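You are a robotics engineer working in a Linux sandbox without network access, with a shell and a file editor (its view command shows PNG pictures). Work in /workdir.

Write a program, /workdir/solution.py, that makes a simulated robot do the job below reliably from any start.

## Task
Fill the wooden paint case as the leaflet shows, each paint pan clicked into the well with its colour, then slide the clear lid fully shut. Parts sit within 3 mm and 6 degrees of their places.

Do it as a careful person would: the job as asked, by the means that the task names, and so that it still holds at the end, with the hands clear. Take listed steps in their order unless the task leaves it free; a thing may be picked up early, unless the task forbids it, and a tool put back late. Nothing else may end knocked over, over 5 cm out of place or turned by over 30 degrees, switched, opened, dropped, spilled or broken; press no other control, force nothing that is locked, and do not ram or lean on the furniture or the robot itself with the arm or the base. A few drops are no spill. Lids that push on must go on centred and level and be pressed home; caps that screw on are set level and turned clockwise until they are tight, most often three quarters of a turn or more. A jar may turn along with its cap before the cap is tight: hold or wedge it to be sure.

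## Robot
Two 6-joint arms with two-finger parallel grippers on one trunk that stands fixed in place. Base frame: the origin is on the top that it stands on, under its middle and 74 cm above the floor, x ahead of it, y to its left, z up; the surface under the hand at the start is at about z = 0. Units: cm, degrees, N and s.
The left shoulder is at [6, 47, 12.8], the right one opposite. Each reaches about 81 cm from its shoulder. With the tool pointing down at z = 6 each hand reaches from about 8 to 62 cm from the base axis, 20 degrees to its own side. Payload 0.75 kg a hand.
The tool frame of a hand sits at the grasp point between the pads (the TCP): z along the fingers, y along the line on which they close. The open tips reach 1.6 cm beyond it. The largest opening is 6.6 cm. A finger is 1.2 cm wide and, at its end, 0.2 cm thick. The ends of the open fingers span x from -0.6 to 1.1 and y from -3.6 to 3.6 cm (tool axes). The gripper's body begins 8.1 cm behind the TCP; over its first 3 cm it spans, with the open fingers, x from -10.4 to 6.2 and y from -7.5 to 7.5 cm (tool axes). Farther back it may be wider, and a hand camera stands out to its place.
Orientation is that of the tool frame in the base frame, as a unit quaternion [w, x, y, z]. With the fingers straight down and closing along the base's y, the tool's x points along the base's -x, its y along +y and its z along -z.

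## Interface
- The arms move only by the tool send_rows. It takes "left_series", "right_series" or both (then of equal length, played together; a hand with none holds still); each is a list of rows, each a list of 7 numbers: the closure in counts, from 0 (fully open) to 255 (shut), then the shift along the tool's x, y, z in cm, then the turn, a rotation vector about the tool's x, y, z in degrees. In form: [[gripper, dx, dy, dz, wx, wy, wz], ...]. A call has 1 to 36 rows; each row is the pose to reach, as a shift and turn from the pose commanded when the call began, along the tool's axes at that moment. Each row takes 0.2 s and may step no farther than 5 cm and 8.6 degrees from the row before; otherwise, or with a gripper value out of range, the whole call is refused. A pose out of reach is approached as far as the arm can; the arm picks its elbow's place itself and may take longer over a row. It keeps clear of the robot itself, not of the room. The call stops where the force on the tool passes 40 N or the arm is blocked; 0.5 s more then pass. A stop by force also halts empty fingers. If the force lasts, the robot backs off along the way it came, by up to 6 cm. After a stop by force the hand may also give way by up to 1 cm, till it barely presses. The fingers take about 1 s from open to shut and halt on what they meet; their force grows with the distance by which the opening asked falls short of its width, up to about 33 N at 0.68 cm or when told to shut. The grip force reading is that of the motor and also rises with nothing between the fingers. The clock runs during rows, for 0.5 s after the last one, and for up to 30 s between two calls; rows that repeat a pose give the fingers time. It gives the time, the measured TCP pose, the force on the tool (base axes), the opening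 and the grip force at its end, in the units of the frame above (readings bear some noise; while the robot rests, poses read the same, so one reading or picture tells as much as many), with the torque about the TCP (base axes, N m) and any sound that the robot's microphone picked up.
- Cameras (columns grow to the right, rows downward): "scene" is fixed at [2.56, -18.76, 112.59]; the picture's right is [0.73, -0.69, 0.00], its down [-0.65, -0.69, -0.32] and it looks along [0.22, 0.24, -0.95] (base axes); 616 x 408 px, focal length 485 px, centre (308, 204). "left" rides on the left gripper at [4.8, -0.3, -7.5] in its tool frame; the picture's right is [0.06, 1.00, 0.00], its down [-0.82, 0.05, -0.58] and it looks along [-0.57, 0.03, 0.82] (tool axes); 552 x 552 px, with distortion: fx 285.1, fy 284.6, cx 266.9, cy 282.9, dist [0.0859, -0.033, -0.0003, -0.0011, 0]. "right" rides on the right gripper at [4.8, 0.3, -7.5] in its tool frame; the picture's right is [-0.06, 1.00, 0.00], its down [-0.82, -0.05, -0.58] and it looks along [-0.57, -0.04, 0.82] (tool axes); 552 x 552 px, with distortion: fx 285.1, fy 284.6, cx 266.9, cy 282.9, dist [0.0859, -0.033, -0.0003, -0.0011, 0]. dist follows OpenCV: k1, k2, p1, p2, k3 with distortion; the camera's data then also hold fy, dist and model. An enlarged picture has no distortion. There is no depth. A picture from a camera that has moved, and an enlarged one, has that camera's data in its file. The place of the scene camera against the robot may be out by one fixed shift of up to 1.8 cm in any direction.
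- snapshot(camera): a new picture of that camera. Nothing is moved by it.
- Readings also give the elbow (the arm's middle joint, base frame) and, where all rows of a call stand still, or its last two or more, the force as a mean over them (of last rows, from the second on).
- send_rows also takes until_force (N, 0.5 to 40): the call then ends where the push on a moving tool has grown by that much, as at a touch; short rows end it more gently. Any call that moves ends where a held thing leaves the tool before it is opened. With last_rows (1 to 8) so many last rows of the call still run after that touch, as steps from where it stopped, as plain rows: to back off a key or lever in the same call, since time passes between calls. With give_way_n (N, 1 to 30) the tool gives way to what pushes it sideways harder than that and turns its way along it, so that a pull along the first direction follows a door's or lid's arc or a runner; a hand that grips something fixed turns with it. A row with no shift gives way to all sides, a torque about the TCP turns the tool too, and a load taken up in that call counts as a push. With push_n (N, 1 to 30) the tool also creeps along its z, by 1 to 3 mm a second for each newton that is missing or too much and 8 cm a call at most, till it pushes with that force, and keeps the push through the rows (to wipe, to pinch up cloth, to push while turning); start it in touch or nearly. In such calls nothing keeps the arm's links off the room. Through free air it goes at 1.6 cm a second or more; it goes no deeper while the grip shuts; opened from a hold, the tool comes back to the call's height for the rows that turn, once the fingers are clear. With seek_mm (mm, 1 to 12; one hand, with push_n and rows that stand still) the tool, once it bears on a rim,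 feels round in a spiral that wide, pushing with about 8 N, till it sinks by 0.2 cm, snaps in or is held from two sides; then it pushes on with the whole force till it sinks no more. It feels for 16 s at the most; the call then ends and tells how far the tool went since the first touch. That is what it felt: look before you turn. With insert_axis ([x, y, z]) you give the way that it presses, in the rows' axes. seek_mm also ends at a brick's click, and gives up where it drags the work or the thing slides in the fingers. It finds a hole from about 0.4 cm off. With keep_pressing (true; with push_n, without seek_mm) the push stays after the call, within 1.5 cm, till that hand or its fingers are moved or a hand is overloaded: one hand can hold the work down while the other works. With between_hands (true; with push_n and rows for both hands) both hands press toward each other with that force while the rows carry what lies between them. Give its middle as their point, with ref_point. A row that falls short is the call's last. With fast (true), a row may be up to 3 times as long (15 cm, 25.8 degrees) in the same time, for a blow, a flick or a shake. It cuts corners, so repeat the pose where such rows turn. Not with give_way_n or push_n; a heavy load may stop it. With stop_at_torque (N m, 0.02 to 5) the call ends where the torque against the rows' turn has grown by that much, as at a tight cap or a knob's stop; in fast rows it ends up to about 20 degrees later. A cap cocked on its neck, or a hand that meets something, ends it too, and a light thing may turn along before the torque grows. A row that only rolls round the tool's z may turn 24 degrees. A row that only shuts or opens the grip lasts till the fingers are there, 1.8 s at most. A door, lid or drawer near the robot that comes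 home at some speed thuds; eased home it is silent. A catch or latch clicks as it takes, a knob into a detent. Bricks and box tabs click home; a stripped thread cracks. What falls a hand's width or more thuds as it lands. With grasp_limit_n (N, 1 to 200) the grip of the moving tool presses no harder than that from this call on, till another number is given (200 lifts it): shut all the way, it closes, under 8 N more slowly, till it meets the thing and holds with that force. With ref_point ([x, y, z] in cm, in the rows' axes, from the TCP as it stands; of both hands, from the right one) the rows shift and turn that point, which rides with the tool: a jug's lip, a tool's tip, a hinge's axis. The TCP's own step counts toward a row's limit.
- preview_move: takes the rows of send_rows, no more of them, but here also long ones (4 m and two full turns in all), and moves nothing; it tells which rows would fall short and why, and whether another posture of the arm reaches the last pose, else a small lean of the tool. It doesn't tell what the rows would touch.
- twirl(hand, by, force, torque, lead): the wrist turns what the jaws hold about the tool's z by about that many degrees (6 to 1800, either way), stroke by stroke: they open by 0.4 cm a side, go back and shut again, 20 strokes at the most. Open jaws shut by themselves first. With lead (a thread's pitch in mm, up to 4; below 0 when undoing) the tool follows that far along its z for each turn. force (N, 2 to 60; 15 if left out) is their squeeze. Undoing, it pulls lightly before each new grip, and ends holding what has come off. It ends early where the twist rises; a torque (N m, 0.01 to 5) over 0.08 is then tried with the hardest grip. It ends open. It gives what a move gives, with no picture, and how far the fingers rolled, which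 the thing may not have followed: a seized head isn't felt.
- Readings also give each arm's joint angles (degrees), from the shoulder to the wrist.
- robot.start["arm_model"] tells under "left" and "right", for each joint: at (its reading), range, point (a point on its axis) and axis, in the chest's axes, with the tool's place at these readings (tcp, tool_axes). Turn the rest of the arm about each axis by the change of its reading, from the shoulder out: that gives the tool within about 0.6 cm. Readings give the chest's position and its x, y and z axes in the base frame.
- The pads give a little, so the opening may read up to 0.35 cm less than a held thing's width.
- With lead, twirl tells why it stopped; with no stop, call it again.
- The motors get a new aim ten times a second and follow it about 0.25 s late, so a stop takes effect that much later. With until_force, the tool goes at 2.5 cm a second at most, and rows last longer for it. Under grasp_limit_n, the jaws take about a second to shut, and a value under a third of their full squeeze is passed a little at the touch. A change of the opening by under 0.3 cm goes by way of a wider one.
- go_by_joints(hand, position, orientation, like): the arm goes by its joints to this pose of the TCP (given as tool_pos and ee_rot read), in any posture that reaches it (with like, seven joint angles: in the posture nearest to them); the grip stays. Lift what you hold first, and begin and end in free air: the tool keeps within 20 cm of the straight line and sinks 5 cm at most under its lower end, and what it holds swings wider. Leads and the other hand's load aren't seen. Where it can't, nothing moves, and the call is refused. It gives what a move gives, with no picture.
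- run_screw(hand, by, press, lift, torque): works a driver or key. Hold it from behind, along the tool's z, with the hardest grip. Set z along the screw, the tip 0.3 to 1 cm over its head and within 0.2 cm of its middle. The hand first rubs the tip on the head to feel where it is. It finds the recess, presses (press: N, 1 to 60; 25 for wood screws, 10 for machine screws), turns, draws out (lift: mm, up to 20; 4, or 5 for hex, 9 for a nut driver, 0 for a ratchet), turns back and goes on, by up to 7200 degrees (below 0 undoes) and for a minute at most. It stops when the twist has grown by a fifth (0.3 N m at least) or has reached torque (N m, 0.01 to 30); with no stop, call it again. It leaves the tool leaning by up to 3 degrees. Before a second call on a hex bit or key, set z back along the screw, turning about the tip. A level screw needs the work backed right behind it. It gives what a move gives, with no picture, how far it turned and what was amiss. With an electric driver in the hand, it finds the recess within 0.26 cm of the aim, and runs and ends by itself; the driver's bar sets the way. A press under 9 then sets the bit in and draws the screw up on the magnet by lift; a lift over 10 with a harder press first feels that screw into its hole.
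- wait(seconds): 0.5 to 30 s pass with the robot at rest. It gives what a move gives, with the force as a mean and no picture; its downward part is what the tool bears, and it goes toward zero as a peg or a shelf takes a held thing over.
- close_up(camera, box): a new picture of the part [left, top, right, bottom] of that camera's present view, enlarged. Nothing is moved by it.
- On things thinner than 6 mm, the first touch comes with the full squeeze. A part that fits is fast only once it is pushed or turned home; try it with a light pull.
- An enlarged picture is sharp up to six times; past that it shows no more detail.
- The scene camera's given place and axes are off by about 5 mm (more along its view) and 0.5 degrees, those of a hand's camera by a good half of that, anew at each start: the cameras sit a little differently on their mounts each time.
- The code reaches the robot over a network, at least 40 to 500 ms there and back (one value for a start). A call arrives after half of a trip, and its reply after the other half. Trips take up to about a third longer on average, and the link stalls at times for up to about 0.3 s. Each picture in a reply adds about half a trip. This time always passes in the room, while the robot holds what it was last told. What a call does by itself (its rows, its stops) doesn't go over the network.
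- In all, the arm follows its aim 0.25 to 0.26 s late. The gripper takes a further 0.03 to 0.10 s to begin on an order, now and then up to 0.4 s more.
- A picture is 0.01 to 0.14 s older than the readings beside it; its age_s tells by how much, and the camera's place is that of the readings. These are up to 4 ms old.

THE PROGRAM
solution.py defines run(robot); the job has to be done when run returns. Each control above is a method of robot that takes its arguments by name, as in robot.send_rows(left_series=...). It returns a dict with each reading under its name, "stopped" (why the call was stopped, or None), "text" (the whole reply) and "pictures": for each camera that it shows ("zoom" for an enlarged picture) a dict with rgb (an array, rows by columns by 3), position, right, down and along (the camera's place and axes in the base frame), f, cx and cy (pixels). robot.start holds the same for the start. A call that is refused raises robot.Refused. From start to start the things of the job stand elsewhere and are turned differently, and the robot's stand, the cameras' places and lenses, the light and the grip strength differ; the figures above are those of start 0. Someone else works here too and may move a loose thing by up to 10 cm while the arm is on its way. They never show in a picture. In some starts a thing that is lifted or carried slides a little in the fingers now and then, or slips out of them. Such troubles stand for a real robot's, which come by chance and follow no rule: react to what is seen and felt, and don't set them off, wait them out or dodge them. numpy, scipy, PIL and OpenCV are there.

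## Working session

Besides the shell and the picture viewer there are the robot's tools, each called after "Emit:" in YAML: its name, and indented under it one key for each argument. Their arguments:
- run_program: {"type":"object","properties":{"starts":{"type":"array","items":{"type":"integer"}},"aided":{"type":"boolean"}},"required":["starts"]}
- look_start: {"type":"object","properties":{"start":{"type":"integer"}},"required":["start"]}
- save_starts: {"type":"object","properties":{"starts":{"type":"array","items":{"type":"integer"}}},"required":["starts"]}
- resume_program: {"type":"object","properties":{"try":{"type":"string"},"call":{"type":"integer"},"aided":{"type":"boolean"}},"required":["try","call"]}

Start 0 reads:
time_s: 0.0
left_tool_pos: [26.27, 32.65, 34.98]
left_ee_rot: [-0.004, 0.0, 1.0, 0.004]
left_ft_force: [0.5, -1.2, -1.0]
left_wrist_torque: [-0.04, -0.02, 0.0]
left_width: 6.6
left_grip_force: 0.1
left_joint angles: [35.4, -16.0, 0.0, 83.1, -0.1, 113.6, 35.3]
left_elbow: [4.07, 48.57, 43.37]
right_tool_pos: [39.53, -47.0, 20.33]
right_ee_rot: [-0.008, 0.0, 1.0, -0.001]
right_ft_force: [0.4, -0.1, 0.5]
right_wrist_torque: [0.03, -0.03, -0.03]
right_width: 6.63
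right_grip_force: 0.1
right_joint angles: [0.1, -3.7, 0.0, 99.2, -0.1, 85.5, 0.0]
right_elbow: [9.92, -47.04, 43.16]
chest position: [0.02, -0.0, 12.79]
chest axes: [[1.0, 0.0, 0.0], [0.0, 1.0, 0.0], [0.0, 0.0, 1.0]]
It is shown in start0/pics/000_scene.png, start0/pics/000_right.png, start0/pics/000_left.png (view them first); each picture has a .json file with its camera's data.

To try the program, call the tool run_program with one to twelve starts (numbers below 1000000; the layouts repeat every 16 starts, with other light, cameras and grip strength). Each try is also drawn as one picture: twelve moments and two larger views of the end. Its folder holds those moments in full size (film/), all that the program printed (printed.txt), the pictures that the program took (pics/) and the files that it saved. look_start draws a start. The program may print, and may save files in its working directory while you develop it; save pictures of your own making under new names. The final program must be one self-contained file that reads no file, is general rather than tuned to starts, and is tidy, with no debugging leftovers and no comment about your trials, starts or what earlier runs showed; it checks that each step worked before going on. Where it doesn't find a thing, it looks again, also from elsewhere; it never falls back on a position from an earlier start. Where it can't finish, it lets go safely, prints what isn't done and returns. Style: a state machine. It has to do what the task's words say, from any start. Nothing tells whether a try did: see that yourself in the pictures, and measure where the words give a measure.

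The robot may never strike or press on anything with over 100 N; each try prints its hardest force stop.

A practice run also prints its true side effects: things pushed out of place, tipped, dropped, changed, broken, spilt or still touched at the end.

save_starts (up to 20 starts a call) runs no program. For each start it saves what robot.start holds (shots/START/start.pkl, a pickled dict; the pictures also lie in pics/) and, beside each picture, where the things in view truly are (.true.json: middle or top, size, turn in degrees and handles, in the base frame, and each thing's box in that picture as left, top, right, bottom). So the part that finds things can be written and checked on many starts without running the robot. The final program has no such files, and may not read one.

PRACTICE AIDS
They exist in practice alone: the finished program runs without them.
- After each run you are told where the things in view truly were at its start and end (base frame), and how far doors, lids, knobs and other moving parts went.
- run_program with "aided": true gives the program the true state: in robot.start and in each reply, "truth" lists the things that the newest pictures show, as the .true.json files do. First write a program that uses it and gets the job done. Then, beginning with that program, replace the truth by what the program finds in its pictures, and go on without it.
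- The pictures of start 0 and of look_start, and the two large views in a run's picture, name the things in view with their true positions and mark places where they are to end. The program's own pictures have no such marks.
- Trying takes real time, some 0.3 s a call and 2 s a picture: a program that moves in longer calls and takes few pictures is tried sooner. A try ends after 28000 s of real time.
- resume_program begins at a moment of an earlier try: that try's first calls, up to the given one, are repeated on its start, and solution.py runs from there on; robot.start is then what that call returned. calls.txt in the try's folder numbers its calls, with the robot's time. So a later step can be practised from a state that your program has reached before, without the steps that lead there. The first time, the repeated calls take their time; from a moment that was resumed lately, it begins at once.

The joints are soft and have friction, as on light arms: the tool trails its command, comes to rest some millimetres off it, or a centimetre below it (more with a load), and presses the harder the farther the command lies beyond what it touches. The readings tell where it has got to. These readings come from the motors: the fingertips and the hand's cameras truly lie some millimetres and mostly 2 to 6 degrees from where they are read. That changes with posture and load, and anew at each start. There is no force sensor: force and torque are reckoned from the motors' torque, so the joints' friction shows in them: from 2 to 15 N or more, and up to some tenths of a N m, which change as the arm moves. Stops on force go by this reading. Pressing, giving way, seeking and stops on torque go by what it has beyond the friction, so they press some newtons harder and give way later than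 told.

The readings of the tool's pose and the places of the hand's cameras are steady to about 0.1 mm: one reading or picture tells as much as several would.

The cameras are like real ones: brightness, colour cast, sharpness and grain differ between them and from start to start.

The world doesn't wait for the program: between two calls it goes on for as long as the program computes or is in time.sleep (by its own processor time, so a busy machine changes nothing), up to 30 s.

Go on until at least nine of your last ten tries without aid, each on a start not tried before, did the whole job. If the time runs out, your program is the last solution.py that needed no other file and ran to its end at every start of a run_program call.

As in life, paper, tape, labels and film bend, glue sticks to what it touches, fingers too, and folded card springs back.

```bash
cd /workdir; ls -laR . | head -50; cat start0/pics/*.json; nproc; free -g; python3 -c "import cv2, scipy, numpy; print(cv2.__version__, scipy.__version__, numpy.__version__)"; pip list 2>/dev/null
```

```text
.:
total 16
drwxr-xr-x  4 agent agent 4096 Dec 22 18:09 .
drwxr-xr-x 22 root  root  4096 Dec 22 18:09 ..
drwxr-xr-x  2 agent agent 4096 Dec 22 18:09 pics
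drwxr-xr-x  3 agent agent 4096 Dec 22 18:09 start0

./pics:
total 8
drwxr-xr-x 2 agent agent 4096 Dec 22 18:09 .
drwxr-xr-x 4 agent agent 4096 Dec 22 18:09 ..

./start0:
total 12
drwxr-xr-x 3 agent agent 4096 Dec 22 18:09 .
drwxr-xr-x 4 agent agent 4096 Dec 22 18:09 ..
drwxr-xr-x 2 agent agent 4096 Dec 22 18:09 pics

./start0/pics:
total 1048
drwxr-xr-x 2 agent agent   4096 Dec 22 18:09 .
drwxr-xr-x 3 agent agent   4096 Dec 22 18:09 ..
-rw-r--r-- 1 agent agent    272 Jan  1  1970 000_left.json
-rw-r--r-- 1 agent agent 350055 Jan  1  1970 000_left.png
-rw-r--r-- 1 agent agent    276 Jan  1  1970 000_right.json
-rw-r--r-- 1 agent agent 320323 Jan  1  1970 000_right.png
-rw-r--r-- 1 agent agent    195 Jan  1  1970 000_scene.json
-rw-r--r-- 1 agent agent 376334 Jan  1  1970 000_scene.png
{"position": [21.51, 32.27, 42.56], "right": [-0.0601, 0.9981, 0.0107], "down": [0.8223, 0.0434, 0.5675], "along": [0.566, 0.0429, -0.8233], "f": 285.1, "cx": 266.9, "cy": 282.9, "fy": 284.6, "dist": [0.0859, -0.033, -0.0003, -0.0011, 0], "model": "radial", "age_s": 0.05}{"position": [34.83, -46.61, 27.94], "right": [0.0593, 0.9983, -0.0013], "down": [0.826, -0.0484, 0.5616], "along": [0.5606, -0.0344, -0.8274], "f": 285.1, "cx": 266.9, "cy": 282.9, "fy": 284.6, "dist": [0.0859, -0.033, -0.0003, -0.0011, 0], "model": "radial", "age_s": 0.032}{"position": [2.56, -18.76, 112.59], "right": [0.7253, -0.6884, 0.0], "down": [-0.6513, -0.6862, -0.3241], "along": [0.2231, 0.2351, -0.946], "f": 484.8, "cx": 308.0, "cy": 204.0, "age_s": 0.035}2
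               total        used        free      shared  buff/cache   available
Mem:               3           0           3           0           0           3
Swap:              0           0           0
4.12.0 1.16.1 2.3.5
```

View /workdir/start0/pics/000_scene.png

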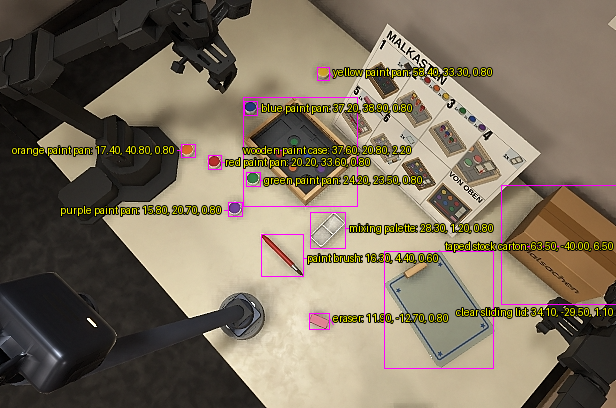

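View /workdir/start0/pics/000_right.png

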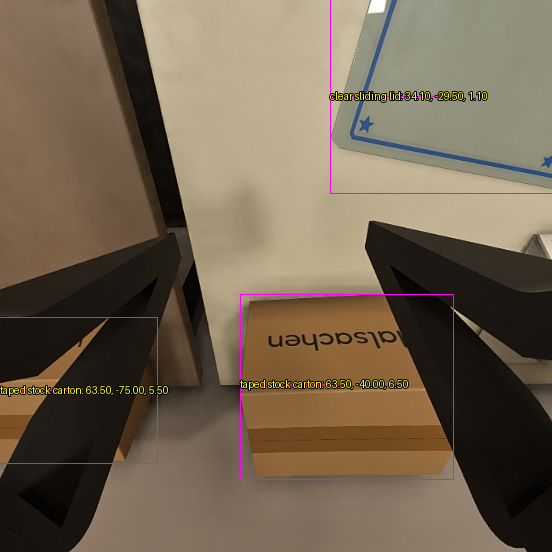

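View /workdir/start0/pics/000_left.png

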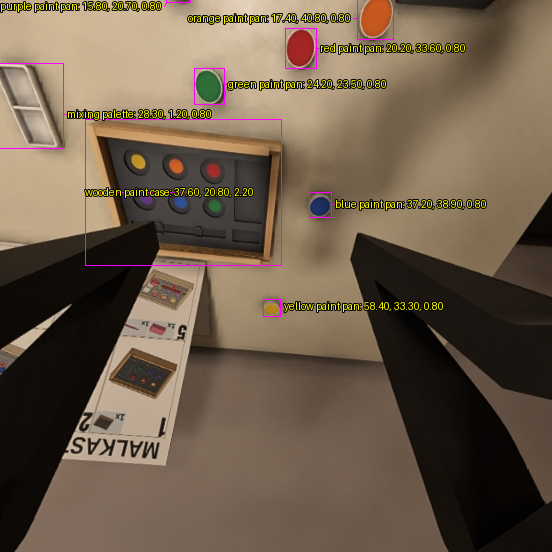

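Emit:
save_starts:
  starts: [0,1,2,3,4,5,6,7,8,9,10,11,12,13,14,15]

```text
shots/0: start.pkl, pics/000_scene.true.json, pics/000_right.true.json, pics/000_left.true.json
shots/1: start.pkl, pics/000_scene.true.json, pics/000_right.true.json, pics/000_left.true.json
shots/2: start.pkl, pics/000_scene.true.json, pics/000_right.true.json, pics/000_left.true.json
shots/3: start.pkl, pics/000_scene.true.json, pics/000_right.true.json, pics/000_left.true.json
shots/4: start.pkl, pics/000_scene.true.json, pics/000_right.true.json, pics/000_left.true.json
shots/5: start.pkl, pics/000_scene.true.json, pics/000_right.true.json, pics/000_left.true.json
shots/6: start.pkl, pics/000_scene.true.json, pics/000_right.true.json, pics/000_left.true.json
shots/7: start.pkl, pics/000_scene.true.json, pics/000_right.true.json, pics/000_left.true.json
shots/8: start.pkl, pics/000_scene.true.json, pics/000_right.true.json, pics/000_left.true.json
shots/9: start.pkl, pics/000_scene.true.json, pics/000_right.true.json, pics/000_left.true.json
shots/10: start.pkl, pics/000_scene.true.json, pics/000_right.true.json, pics/000_left.true.json
shots/11: start.pkl, pics/000_scene.true.json, pics/000_right.true.json, pics/000_left.true.json
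shots/12: start.pkl, pics/000_scene.true.json, pics/000_right.true.json, pics/000_left.true.json
shots/13: start.pkl, pics/000_scene.true.json, pics/000_right.true.json, pics/000_left.true.json
shots/14: start.pkl, pics/000_scene.true.json, pics/000_right.true.json, pics/000_left.true.json
shots/15: start.pkl, pics/000_scene.true.json, pics/000_right.true.json, pics/000_left.true.json
```

```bash
cd /workdir; cat > solution.py <<'E'
import numpy as np, cv2
def run(robot):
    s=robot.start
    for k,v in s.items():
        if k!='pictures': print(k, ':', v)
    for n,box in dict(leaf=[330,15,545,230],l1=[360,20,460,120],l2=[430,80,545,190],l3=[330,70,430,170],l4=[400,135,500,235],case=[240,95,360,210],lid=[380,245,500,370],pal=[255,205,355,285]).items():
        r=robot.close_up(camera='scene',box=box)
        print(r['text'], r['pictures']['zoom']['rgb'].shape, {k:v for k,v in r['pictures']['zoom'].items() if k!='rgb'})
E
```

```text
(no output)
```

Emit:
run_program:
  starts: [0]
  aided: true

```text
start 0: the program ran to its end; ended at 2 s after 8 calls; force stops 0; side effects: none; picture: runs/002_start0/film.png
truly, at the start (base frame, cm): wooden paint case middle [37.6, 20.8, 2.2], turned 89.0 degrees; mixing palette middle [28.3, 1.2, 0.8], turned 92.0 degrees; paint brush middle [16.3, 4.4, 0.6], turned 91.0 degrees; eraser middle [11.9, -12.7, 0.8], turned -67.0 degrees; clear sliding lid middle [34.1, -29.5, 1.1], turned 77.0 degrees; yellow paint pan middle [58.4, 33.3, 0.8], turned 155.0 degrees; orange paint pan middle [17.4, 40.8, 0.8], turned 179.0 degrees; red paint pan middle [20.2, 33.6, 0.8], turned 61.0 degrees; purple paint pan middle [15.8, 20.7, 0.8], turned -42.0 degrees; blue paint pan middle [37.2, 38.9, 0.8], turned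 -159.0 degrees; green paint pan middle [24.2, 23.5, 0.8], turned -110.0 degrees; taped stock carton middle [63.5, -40.0, 6.5], turned -88.0 degrees; taped stock carton middle [63.5, -75.0, 5.5], turned -92.0 degrees
truly, at the end (base frame, cm): wooden paint case middle [37.6, 20.8, 2.2], turned 89.0 degrees; mixing palette middle [28.3, 1.2, 0.8], turned 92.0 degrees; paint brush middle [16.3, 4.4, 0.6], turned 91.0 degrees; eraser middle [11.9, -12.7, 0.8], turned -67.0 degrees; clear sliding lid middle [34.1, -29.5, 1.1], turned 77.0 degrees; yellow paint pan middle [58.4, 33.3, 0.8], turned 155.0 degrees; orange paint pan middle [17.4, 40.8, 0.8], turned 179.0 degrees; red paint pan middle [20.2, 33.6, 0.8], turned 61.0 degrees; purple paint pan middle [15.8, 20.7, 0.8], turned -42.0 degrees; blue paint pan middle [37.2, 38.9, 0.8], turned -159.0 degrees; green paint pan middle [24.2, 23.5, 0.8], turned -110.0 degrees; taped stock carton middle [63.5, -40.0, 6.5], turned -88.0 degrees; taped stock carton middle [63.5, -75.0, 5.5], turned -92.0 degrees
alse, False], 'tcp': [39.54, -47.01, 7.52], 'tool_axes': [[-0.9999, 0.0004, 0.0151], [0.0003, 1.0, -0.0023], [-0.0151, -0.0023, -0.9999]]}}
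1.90 times; it has an f, cx and cy of its own (408, 616, 3) {'position': array([  2.56, -18.76, 112.59]), 'right': array([ 0.7253, -0.6884,  0.    ]), 'down': array([-0.6513, -0.6862, -0.3241]), 'along': array([ 0.2231,  0.2351, -0.946 ]), 'f': 920.1, 'cx': 62.3, 'cy': 358.7, 'age_s': 0.045}
4.08 times; it has an f, cx and cy of its own (408, 616, 3) {'position': array([  2.56, -18.76, 112.59]), 'right': array([ 0.7253, -0.6884,  0.    ]), 'down': array([-0.6513, -0.6862, -0.3241]), 'along': array([ 0.2231,  0.2351, -0.946 ]), 'f': 1978.1, 'cx': -108.2, 'cy': 750.7, 'age_s': 0.048}
3.71 times; it has an f, cx and cy of its own (408, 616, 3) {'position': array([  2.56, -18.76, 112.59]), 'right': array([ 0.7253, -0.6884,  0.    ]), 'down': array([-0.6513, -0.6862, -0.3241]), 'along': array([ 0.2231,  0.2351, -0.946 ]), 'f': 1798.3, 'cx': -357.8, 'cy': 459.9, 'age_s': 0.051}
4.08 times; it has an f, cx and cy of its own (408, 616, 3) {'position': array([  2.56, -18.76, 112.59]), 'right': array([ 0.7253, -0.6884,  0.    ]), 'down': array([-0.6513, -0.6862, -0.3241]), 'along': array([ 0.2231,  0.2351, -0.946 ]), 'f': 1978.1, 'cx': 14.2, 'cy': 546.7, 'age_s': 0.02}
4.08 times; it has an f, cx and cy of its own (408, 616, 3) {'position': array([  2.56, -18.76, 112.59]), 'right': array([ 0.7253, -0.6884,  0.    ]), 'down': array([-0.6513, -0.6862, -0.3241]), 'along': array([ 0.2231,  0.2351, -0.946 ]), 'f': 1978.1, 'cx': -271.4, 'cy': 281.5, 'age_s': 0.033}
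3.55 times; it has an f, cx and cy of its own (408, 616, 3) {'position': array([  2.56, -18.76, 112.59]), 'right': array([ 0.7253, -0.6884,  0.    ]), 'down': array([-0.6513, -0.6862, -0.3241]), 'along': array([ 0.2231,  0.2351, -0.946 ]), 'f': 1720.1, 'cx': 336.4, 'cy': 386.7, 'age_s': 0.036}
3.26 times; it has an f, cx and cy of its own (408, 616, 3) {'position': array([  2.56, -18.76, 112.59]), 'right': array([ 0.7253, -0.6884,  0.    ]), 'down': array([-0.6513, -0.6862, -0.3241]), 'along': array([ 0.2231,  0.2351, -0.946 ]), 'f': 1582.5, 'cx': -122.8, 'cy': -133.8, 'age_s': 0.049}
5.10 times; it has an f, cx and cy of its own (408, 616, 3) {'position': array([  2.56, -18.76, 112.59]), 'right': array([ 0.7253, -0.6884,  0.    ]), 'down': array([-0.6513, -0.6862, -0.3241]), 'along': array([ 0.2231,  0.2351, -0.946 ]), 'f': 2472.7, 'cx': 323.3, 'cy': -5.1, 'age_s': 0.052}
```

```bash
cd /workdir; ls -R runs | head -60; cat runs/002_start0/printed.txt | head -40; cat shots/0/pics/000_scene.true.json
```

```text
runs:
002_start0

runs/002_start0:
calls.txt
film
film.png
pics
printed.txt
solution.py

runs/002_start0/film:
00_0s.png
01_0s.png
02_0s.png
03_0s.png
04_0s.png
05_0s.png
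06_2s.png
07_2s.png
08_2s.png
09_2s.png
10_2s.png
11_2s.png

runs/002_start0/pics:
000_left.json
000_left.png
000_right.json
000_right.png
000_scene.json
000_scene.png
001_zoom.json
001_zoom.png
002_zoom.json
002_zoom.png
003_zoom.json
003_zoom.png
004_zoom.json
004_zoom.png
005_zoom.json
005_zoom.png
006_zoom.json
006_zoom.png
007_zoom.json
007_zoom.png
008_zoom.json
008_zoom.png
stopped : None
text : time_s: 0.0
left_tool_pos: [26.27, 32.65, 34.98]
left_ee_rot: [-0.004, 0.0, 1.0, 0.004]
left_ft_force: [0.5, -1.2, -1.0]
left_wrist_torque: [-0.04, -0.02, 0.0]
left_width: 6.6
left_grip_force: 0.1
left_joint angles: [35.4, -16.0, 0.0, 83.1, -0.1, 113.6, 35.3]
left_elbow: [4.07, 48.57, 43.37]
right_tool_pos: [39.53, -47.0, 20.33]
right_ee_rot: [-0.008, 0.0, 1.0, -0.001]
right_ft_force: [0.4, -0.1, 0.5]
right_wrist_torque: [0.03, -0.03, -0.03]
right_width: 6.63
right_grip_force: 0.1
right_joint angles: [0.1, -3.7, 0.0, 99.2, -0.1, 85.5, 0.0]
right_elbow: [9.92, -47.04, 43.16]
chest position: [0.02, -0.0, 12.79]
chest axes: [[1.0, 0.0, 0.0], [0.0, 1.0, 0.0], [0.0, 0.0, 1.0]]
time_s : 0.0
left_tool_pos : [26.27, 32.65, 34.98]
left_ee_rot : [-0.004, 0.0, 1.0, 0.004]
left_ft_force : [0.5, -1.2, -1.0]
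left_wrist_torque : [-0.04, -0.02, 0.0]
left_width : 6.6
left_grip_force : 0.1
left_joint angles : [35.4, -16.0, 0.0, 83.1, -0.1, 113.6, 35.3]
left_elbow : [4.07, 48.57, 43.37]
right_tool_pos : [39.53, -47.0, 20.33]
right_ee_rot : [-0.008, 0.0, 1.0, -0.001]
right_ft_force : [0.4, -0.1, 0.5]
right_wrist_torque : [0.03, -0.03, -0.03]
right_width : 6.63
right_grip_force : 0.1
right_joint angles : [0.1, -3.7, 0.0, 99.2, -0.1, 85.5, 0.0]
right_elbow : [9.92, -47.04, 43.16]
chest position : [0.02, -0.0, 12.79]
chest axes : [[1.0, 0.0, 0.0], [0.0, 1.0, 0.0], [0.0, 0.0, 1.0]]
truth : [{'name': 'wooden paint case', 'centre': [37.6, 20.8, 2.2], 'size': [23.0, 17.2, 4.3], 'yaw': 89.0, 'tilt': 0, 'foot_top_z': [0.0, 4.3]}, {'name': 'mixing palette', 'centre': [28.3, 1.2, 0.8], 'size': [4.0, 8.6, 1.5], 'yaw': 92.0, 'tilt': 0, 'foot_top_z': [0.0, 1.5]}, {'name': 'paint brush', 'centre': [16.3, 4.4, 0.6], 'size': [14.0, 1.2, 1.2], 'yaw': 91.0, 'tilt': 0, 'foot_top_z': [0.0, 1.2]}, {'name': 'eraser', 'centre': [11.9, -12.7, 0.8], 'size': [4.2, 2.0, 1.5], 'yaw': -67.0, 'tilt': 0, 'foot_top_z': [0.0, 1.5]}, {'name': 'clear sliding lid', 'centre': [34.1, -29.5, 1.1], 'size': [21.9, 16.0, 2.1], 'yaw': 77.0, 'tilt': 0, 'foot_top_z': [0.0, 2.1]}, {'name': 'yellow paint pan', 'centre': [58.4, 33.3, 0.8], 'size': [3.2, 3.2, 1.5], 'yaw': 155.0, 'tilt': 0, 'foot_top_z': [0.0, 1.5]}, {'name': 'orange paint pan', 'centre': [17.4, 40.8, 0.8], 'size': [3.2, 3.2, 1.5], 'yaw': 179.0, 'tilt': 0, 'foot_top_z': [0.0, 1.5]}, {'name': 'red paint pan', 'centre': [20.2, 33.6, 0.8], 'size': [3.2, 3.2, 1.5], 'yaw': 61.0, 'tilt': 0, 'foot_top_z': [0.0, 1.5]}, {'name': 'purple paint pan', 'centre': [15.8, 20.7, 0.8], 'size': [3.2, 3.2, 1.5], 'yaw': -42.0, 'tilt': 0, 'foot_top_z': [0.0, 1.5]}, {'name': 'blue paint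 pan', 'centre': [37.2, 38.9, 0.8], 'size': [3.2, 3.2, 1.5], 'yaw': -159.0, 'tilt': 0, 'foot_top_z': [0.0, 1.5]}, {'name': 'green paint pan', 'centre': [24.2, 23.5, 0.8], 'size': [3.2, 3.2, 1.5], 'yaw': -110.0, 'tilt': 0, 'foot_top_z': [0.0, 1.5]}, {'name': 'taped stock carton', 'centre': [63.5, -40.0, 6.5], 'size': [20.0, 15.0, 13.0], 'yaw': -88.0, 'tilt': 0, 'foot_top_z': [0.0, 13.0]}, {'name': 'taped stock carton', 'centre': [63.5, -75.0, 5.5], 'size': [20.0, 15.0, 11.0], 'yaw': -92.0, 'tilt': 0, 'foot_top_z': [0.0, 11.0]}]
{"time_s": 0.0, "things": [{"name": "wooden paint case", "centre": [37.6, 20.8, 2.2], "size": [23.0, 17.2, 4.3], "yaw": 89.0, "tilt": 0, "foot_top_z": [0.0, 4.3], "box": [243, 97, 357, 206]}, {"name": "mixing palette", "centre": [28.3, 1.2, 0.8], "size": [4.0, 8.6, 1.5], "yaw": 92.0, "tilt": 0, "foot_top_z": [0.0, 1.5], "box": [310, 212, 345, 248]}, {"name": "paint brush", "centre": [16.3, 4.4, 0.6], "size": [14.0, 1.2, 1.2], "yaw": 91.0, "tilt": 0, "foot_top_z": [0.0, 1.2], "box": [261, 234, 303, 276]}, {"name": "eraser", "centre": [11.9, -12.7, 0.8], "size": [4.2, 2.0, 1.5], "yaw": -67.0, "tilt": 0, "foot_top_z": [0.0, 1.5], "box": [309, 313, 329, 329]}, {"name": "clear sliding lid", "centre": [34.1, -29.5, 1.1], "size": [21.9, 16.0, 2.1], "yaw": 77.0, "tilt": 0, "foot_top_z": [0.0, 2.1], "box": [384, 251, 493, 368]}, {"name": "yellow paint pan", "centre": [58.4, 33.3, 0.8], "size": [3.2, 3.2, 1.5], "yaw": 155.0, "tilt": 0, "foot_top_z": [0.0, 1.5], "box": [317, 67, 329, 80]}, {"name": "orange paint pan", "centre": [17.4, 40.8, 0.8], "size": [3.2, 3.2, 1.5], "yaw": 179.0, "tilt": 0, "foot_top_z": [0.0, 1.5], "box": [181, 144, 195, 157]}, {"name": "red paint pan", "centre": [20.2, 33.6, 0.8], "size": [3.2, 3.2, 1.5], "yaw": 61.0, "tilt": 0, "foot_top_z":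 [0.0, 1.5], "box": [208, 155, 221, 169]}, {"name": "purple paint pan", "centre": [15.8, 20.7, 0.8], "size": [3.2, 3.2, 1.5], "yaw": -42.0, "tilt": 0, "foot_top_z": [0.0, 1.5], "box": [228, 202, 242, 216]}, {"name": "blue paint pan", "centre": [37.2, 38.9, 0.8], "size": [3.2, 3.2, 1.5], "yaw": -159.0, "tilt": 0, "foot_top_z": [0.0, 1.5], "box": [244, 101, 257, 115]}, {"name": "green paint pan", "centre": [24.2, 23.5, 0.8], "size": [3.2, 3.2, 1.5], "yaw": -110.0, "tilt": 0, "foot_top_z": [0.0, 1.5], "box": [246, 172, 260, 186]}, {"name": "taped stock carton", "centre": [63.5, -40.0, 6.5], "size": [20.0, 15.0, 13.0], "yaw": -88.0, "tilt": 0, "foot_top_z": [0.0, 13.0], "box": [501, 185, 616, 304]}, {"name": "taped stock carton", "centre": [63.5, -75.0, 5.5], "size": [20.0, 15.0, 11.0], "yaw": -92.0, "tilt": 0, "foot_top_z": [0.0, 11.0]}]}
```

View /workdir/runs/002_start0/film.png

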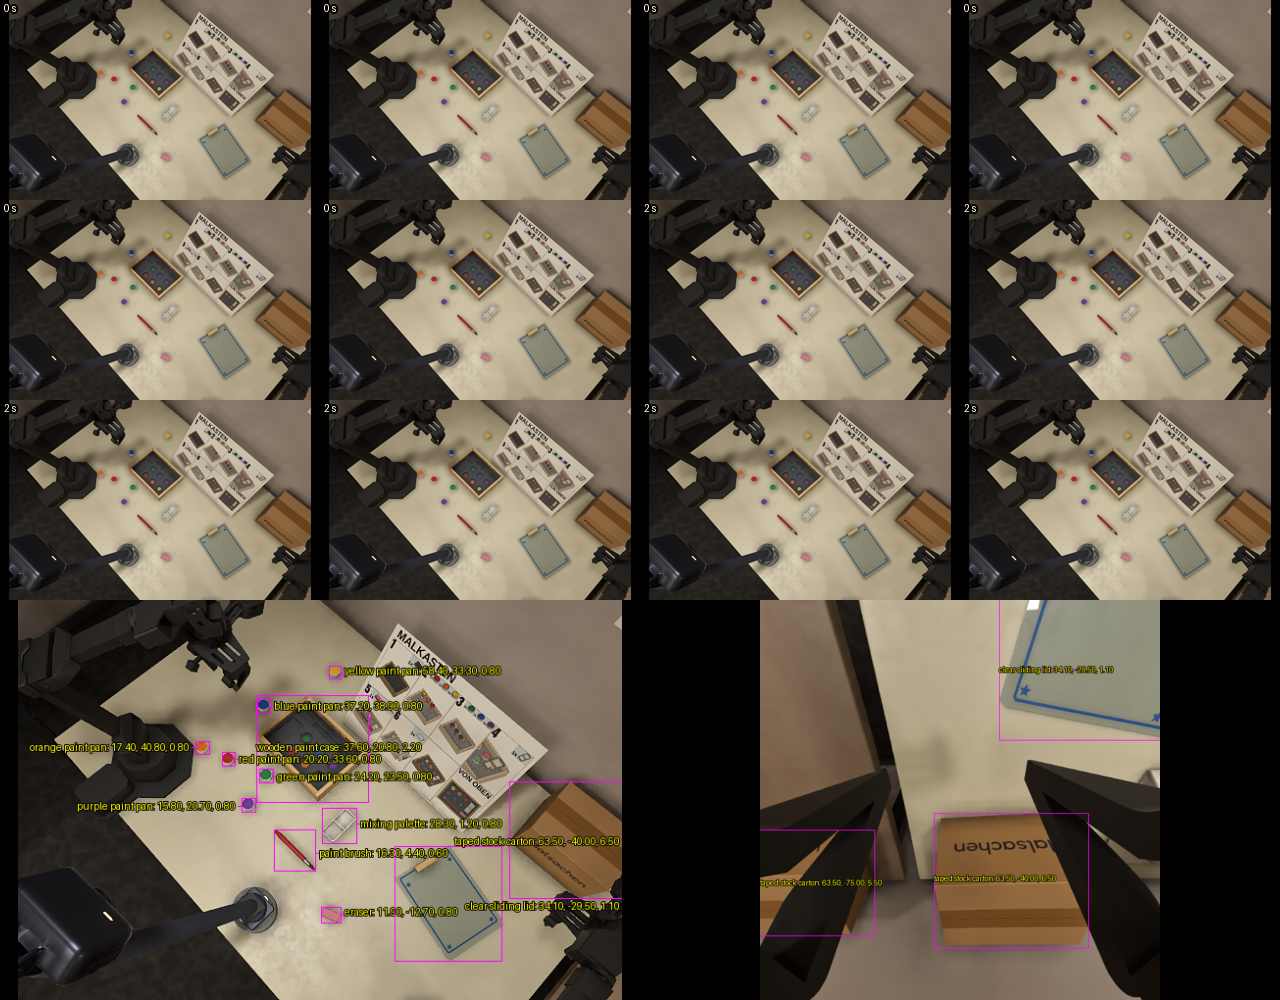

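```bash
cd /workdir; mkdir -p dev tmp; cat > dev/mont.py <<'E'
import sys, cv2, numpy as np
def mont(files, out, cols=2, scale=1.0, labels=True):
    ims=[cv2.imread(f) if isinstance(f,str) else f for f in files]
    ims=[cv2.resize(i,None,fx=scale,fy=scale,interpolation=cv2.INTER_CUBIC if scale>1 else cv2.INTER_AREA) for i in ims]
    h=max(i.shape[0] for i in ims); w=max(i.shape[1] for i in ims)
    rows=(len(ims)+cols-1)//cols
    M=np.zeros((rows*h,cols*w,3),np.uint8)
    for k,i in enumerate(ims):
        y,x=(k//cols)*h,(k%cols)*w
        M[y:y+i.shape[0],x:x+i.shape[1]]=i
        if labels and isinstance(files[k],str):
            p=files[k].split('/')
            cv2.putText(M,(p[-3][-9:]+' ' if len(p)>2 else '')+p[-1][:-4],(x+3,y+14),0,0.45,(0,255,255),1)
    cv2.imwrite(out,M)
if __name__=='__main__':
    mont(sys.argv[4:],sys.argv[1],int(sys.argv[2]),float(sys.argv[3]))
E
P=runs/002_start0/pics; python3 dev/mont.py tmp/a.png 2 1.3 $P/00[2-5]_zoom.png;  python3 dev/mont.py tmp/b.png 2 1.3 $P/001_zoom.png $P/00[6-8]_zoom.png; grep arm_model runs/002_start0/printed.txt
```

```text
arm_model : {'left': {'at': [35.39, -16.02, 0.0, 83.11, -0.08, 113.62, 35.29], 'range': [[-175.0, 175.0], [-104.0, 70.0], [0.0, 0.0], [2.0, 178.0], [-175.0, 175.0], [-105.0, 126.0], [-175.0, 175.0]], 'point': [[6.0, 47.0, -4.8], [6.0, 47.0, 0.0], [6.0, 47.0, 0.0], [3.92, 48.48, 30.48], [18.94, 37.81, 38.27], [26.45, 32.48, 42.16], [26.35, 32.56, 31.69]], 'axis': [[0.0, 0.0, -1.0], [0.5791, 0.8152, 0.0], [0.0, 0.0, 0.0], [0.5791, 0.8152, 0.0], [-0.7509, 0.5335, -0.3892], [0.5787, 0.8155, 0.0012], [0.0095, -0.0082, 0.9999]], 'slides': [False, False, False, False, False, False, False], 'tcp': [26.26, 32.64, 22.19], 'tool_axes': [[-1.0, 0.0005, 0.0087], [0.0005, 1.0, 0.0082], [-0.0087, 0.0082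, -0.9999]]}, 'right': {'at': [0.06, -3.75, 0.0, 99.17, -0.13, 85.49, 0.04], 'range': [[-175.0, 175.0], [-104.0, 70.0], [0.0, 0.0], [2.0, 178.0], [-175.0, 175.0], [-105.0, 126.0], [-175.0, 175.0]], 'point': [[6.0, -47.0, -4.8], [6.0, -47.0, 0.0], [6.0, -47.0, 0.0], [9.98, -47.0, 30.33], [29.89, -46.98, 28.44], [39.85, -46.97, 27.49], [39.68, -46.99, 17.02]], 'axis': [[0.0, 0.0, 1.0], [-0.001, 1.0, 0.0], [0.0, 0.0, 0.0], [-0.001, 1.0, 0.0], [0.9955, 0.001, -0.0945], [-0.0012, 1.0, -0.0023], [-0.0159, -0.0023, -0.9999]], 'slides': [False, False, False, False, False, False, False], 'tcp': [39.54, -47.01, 7.52], 'tool_axes': [[-0.9999, 0.0004, 0.0151], [0.0003, 1.0, -0.0023], [-0.0151, -0.0023, -0.9999]]}}
```

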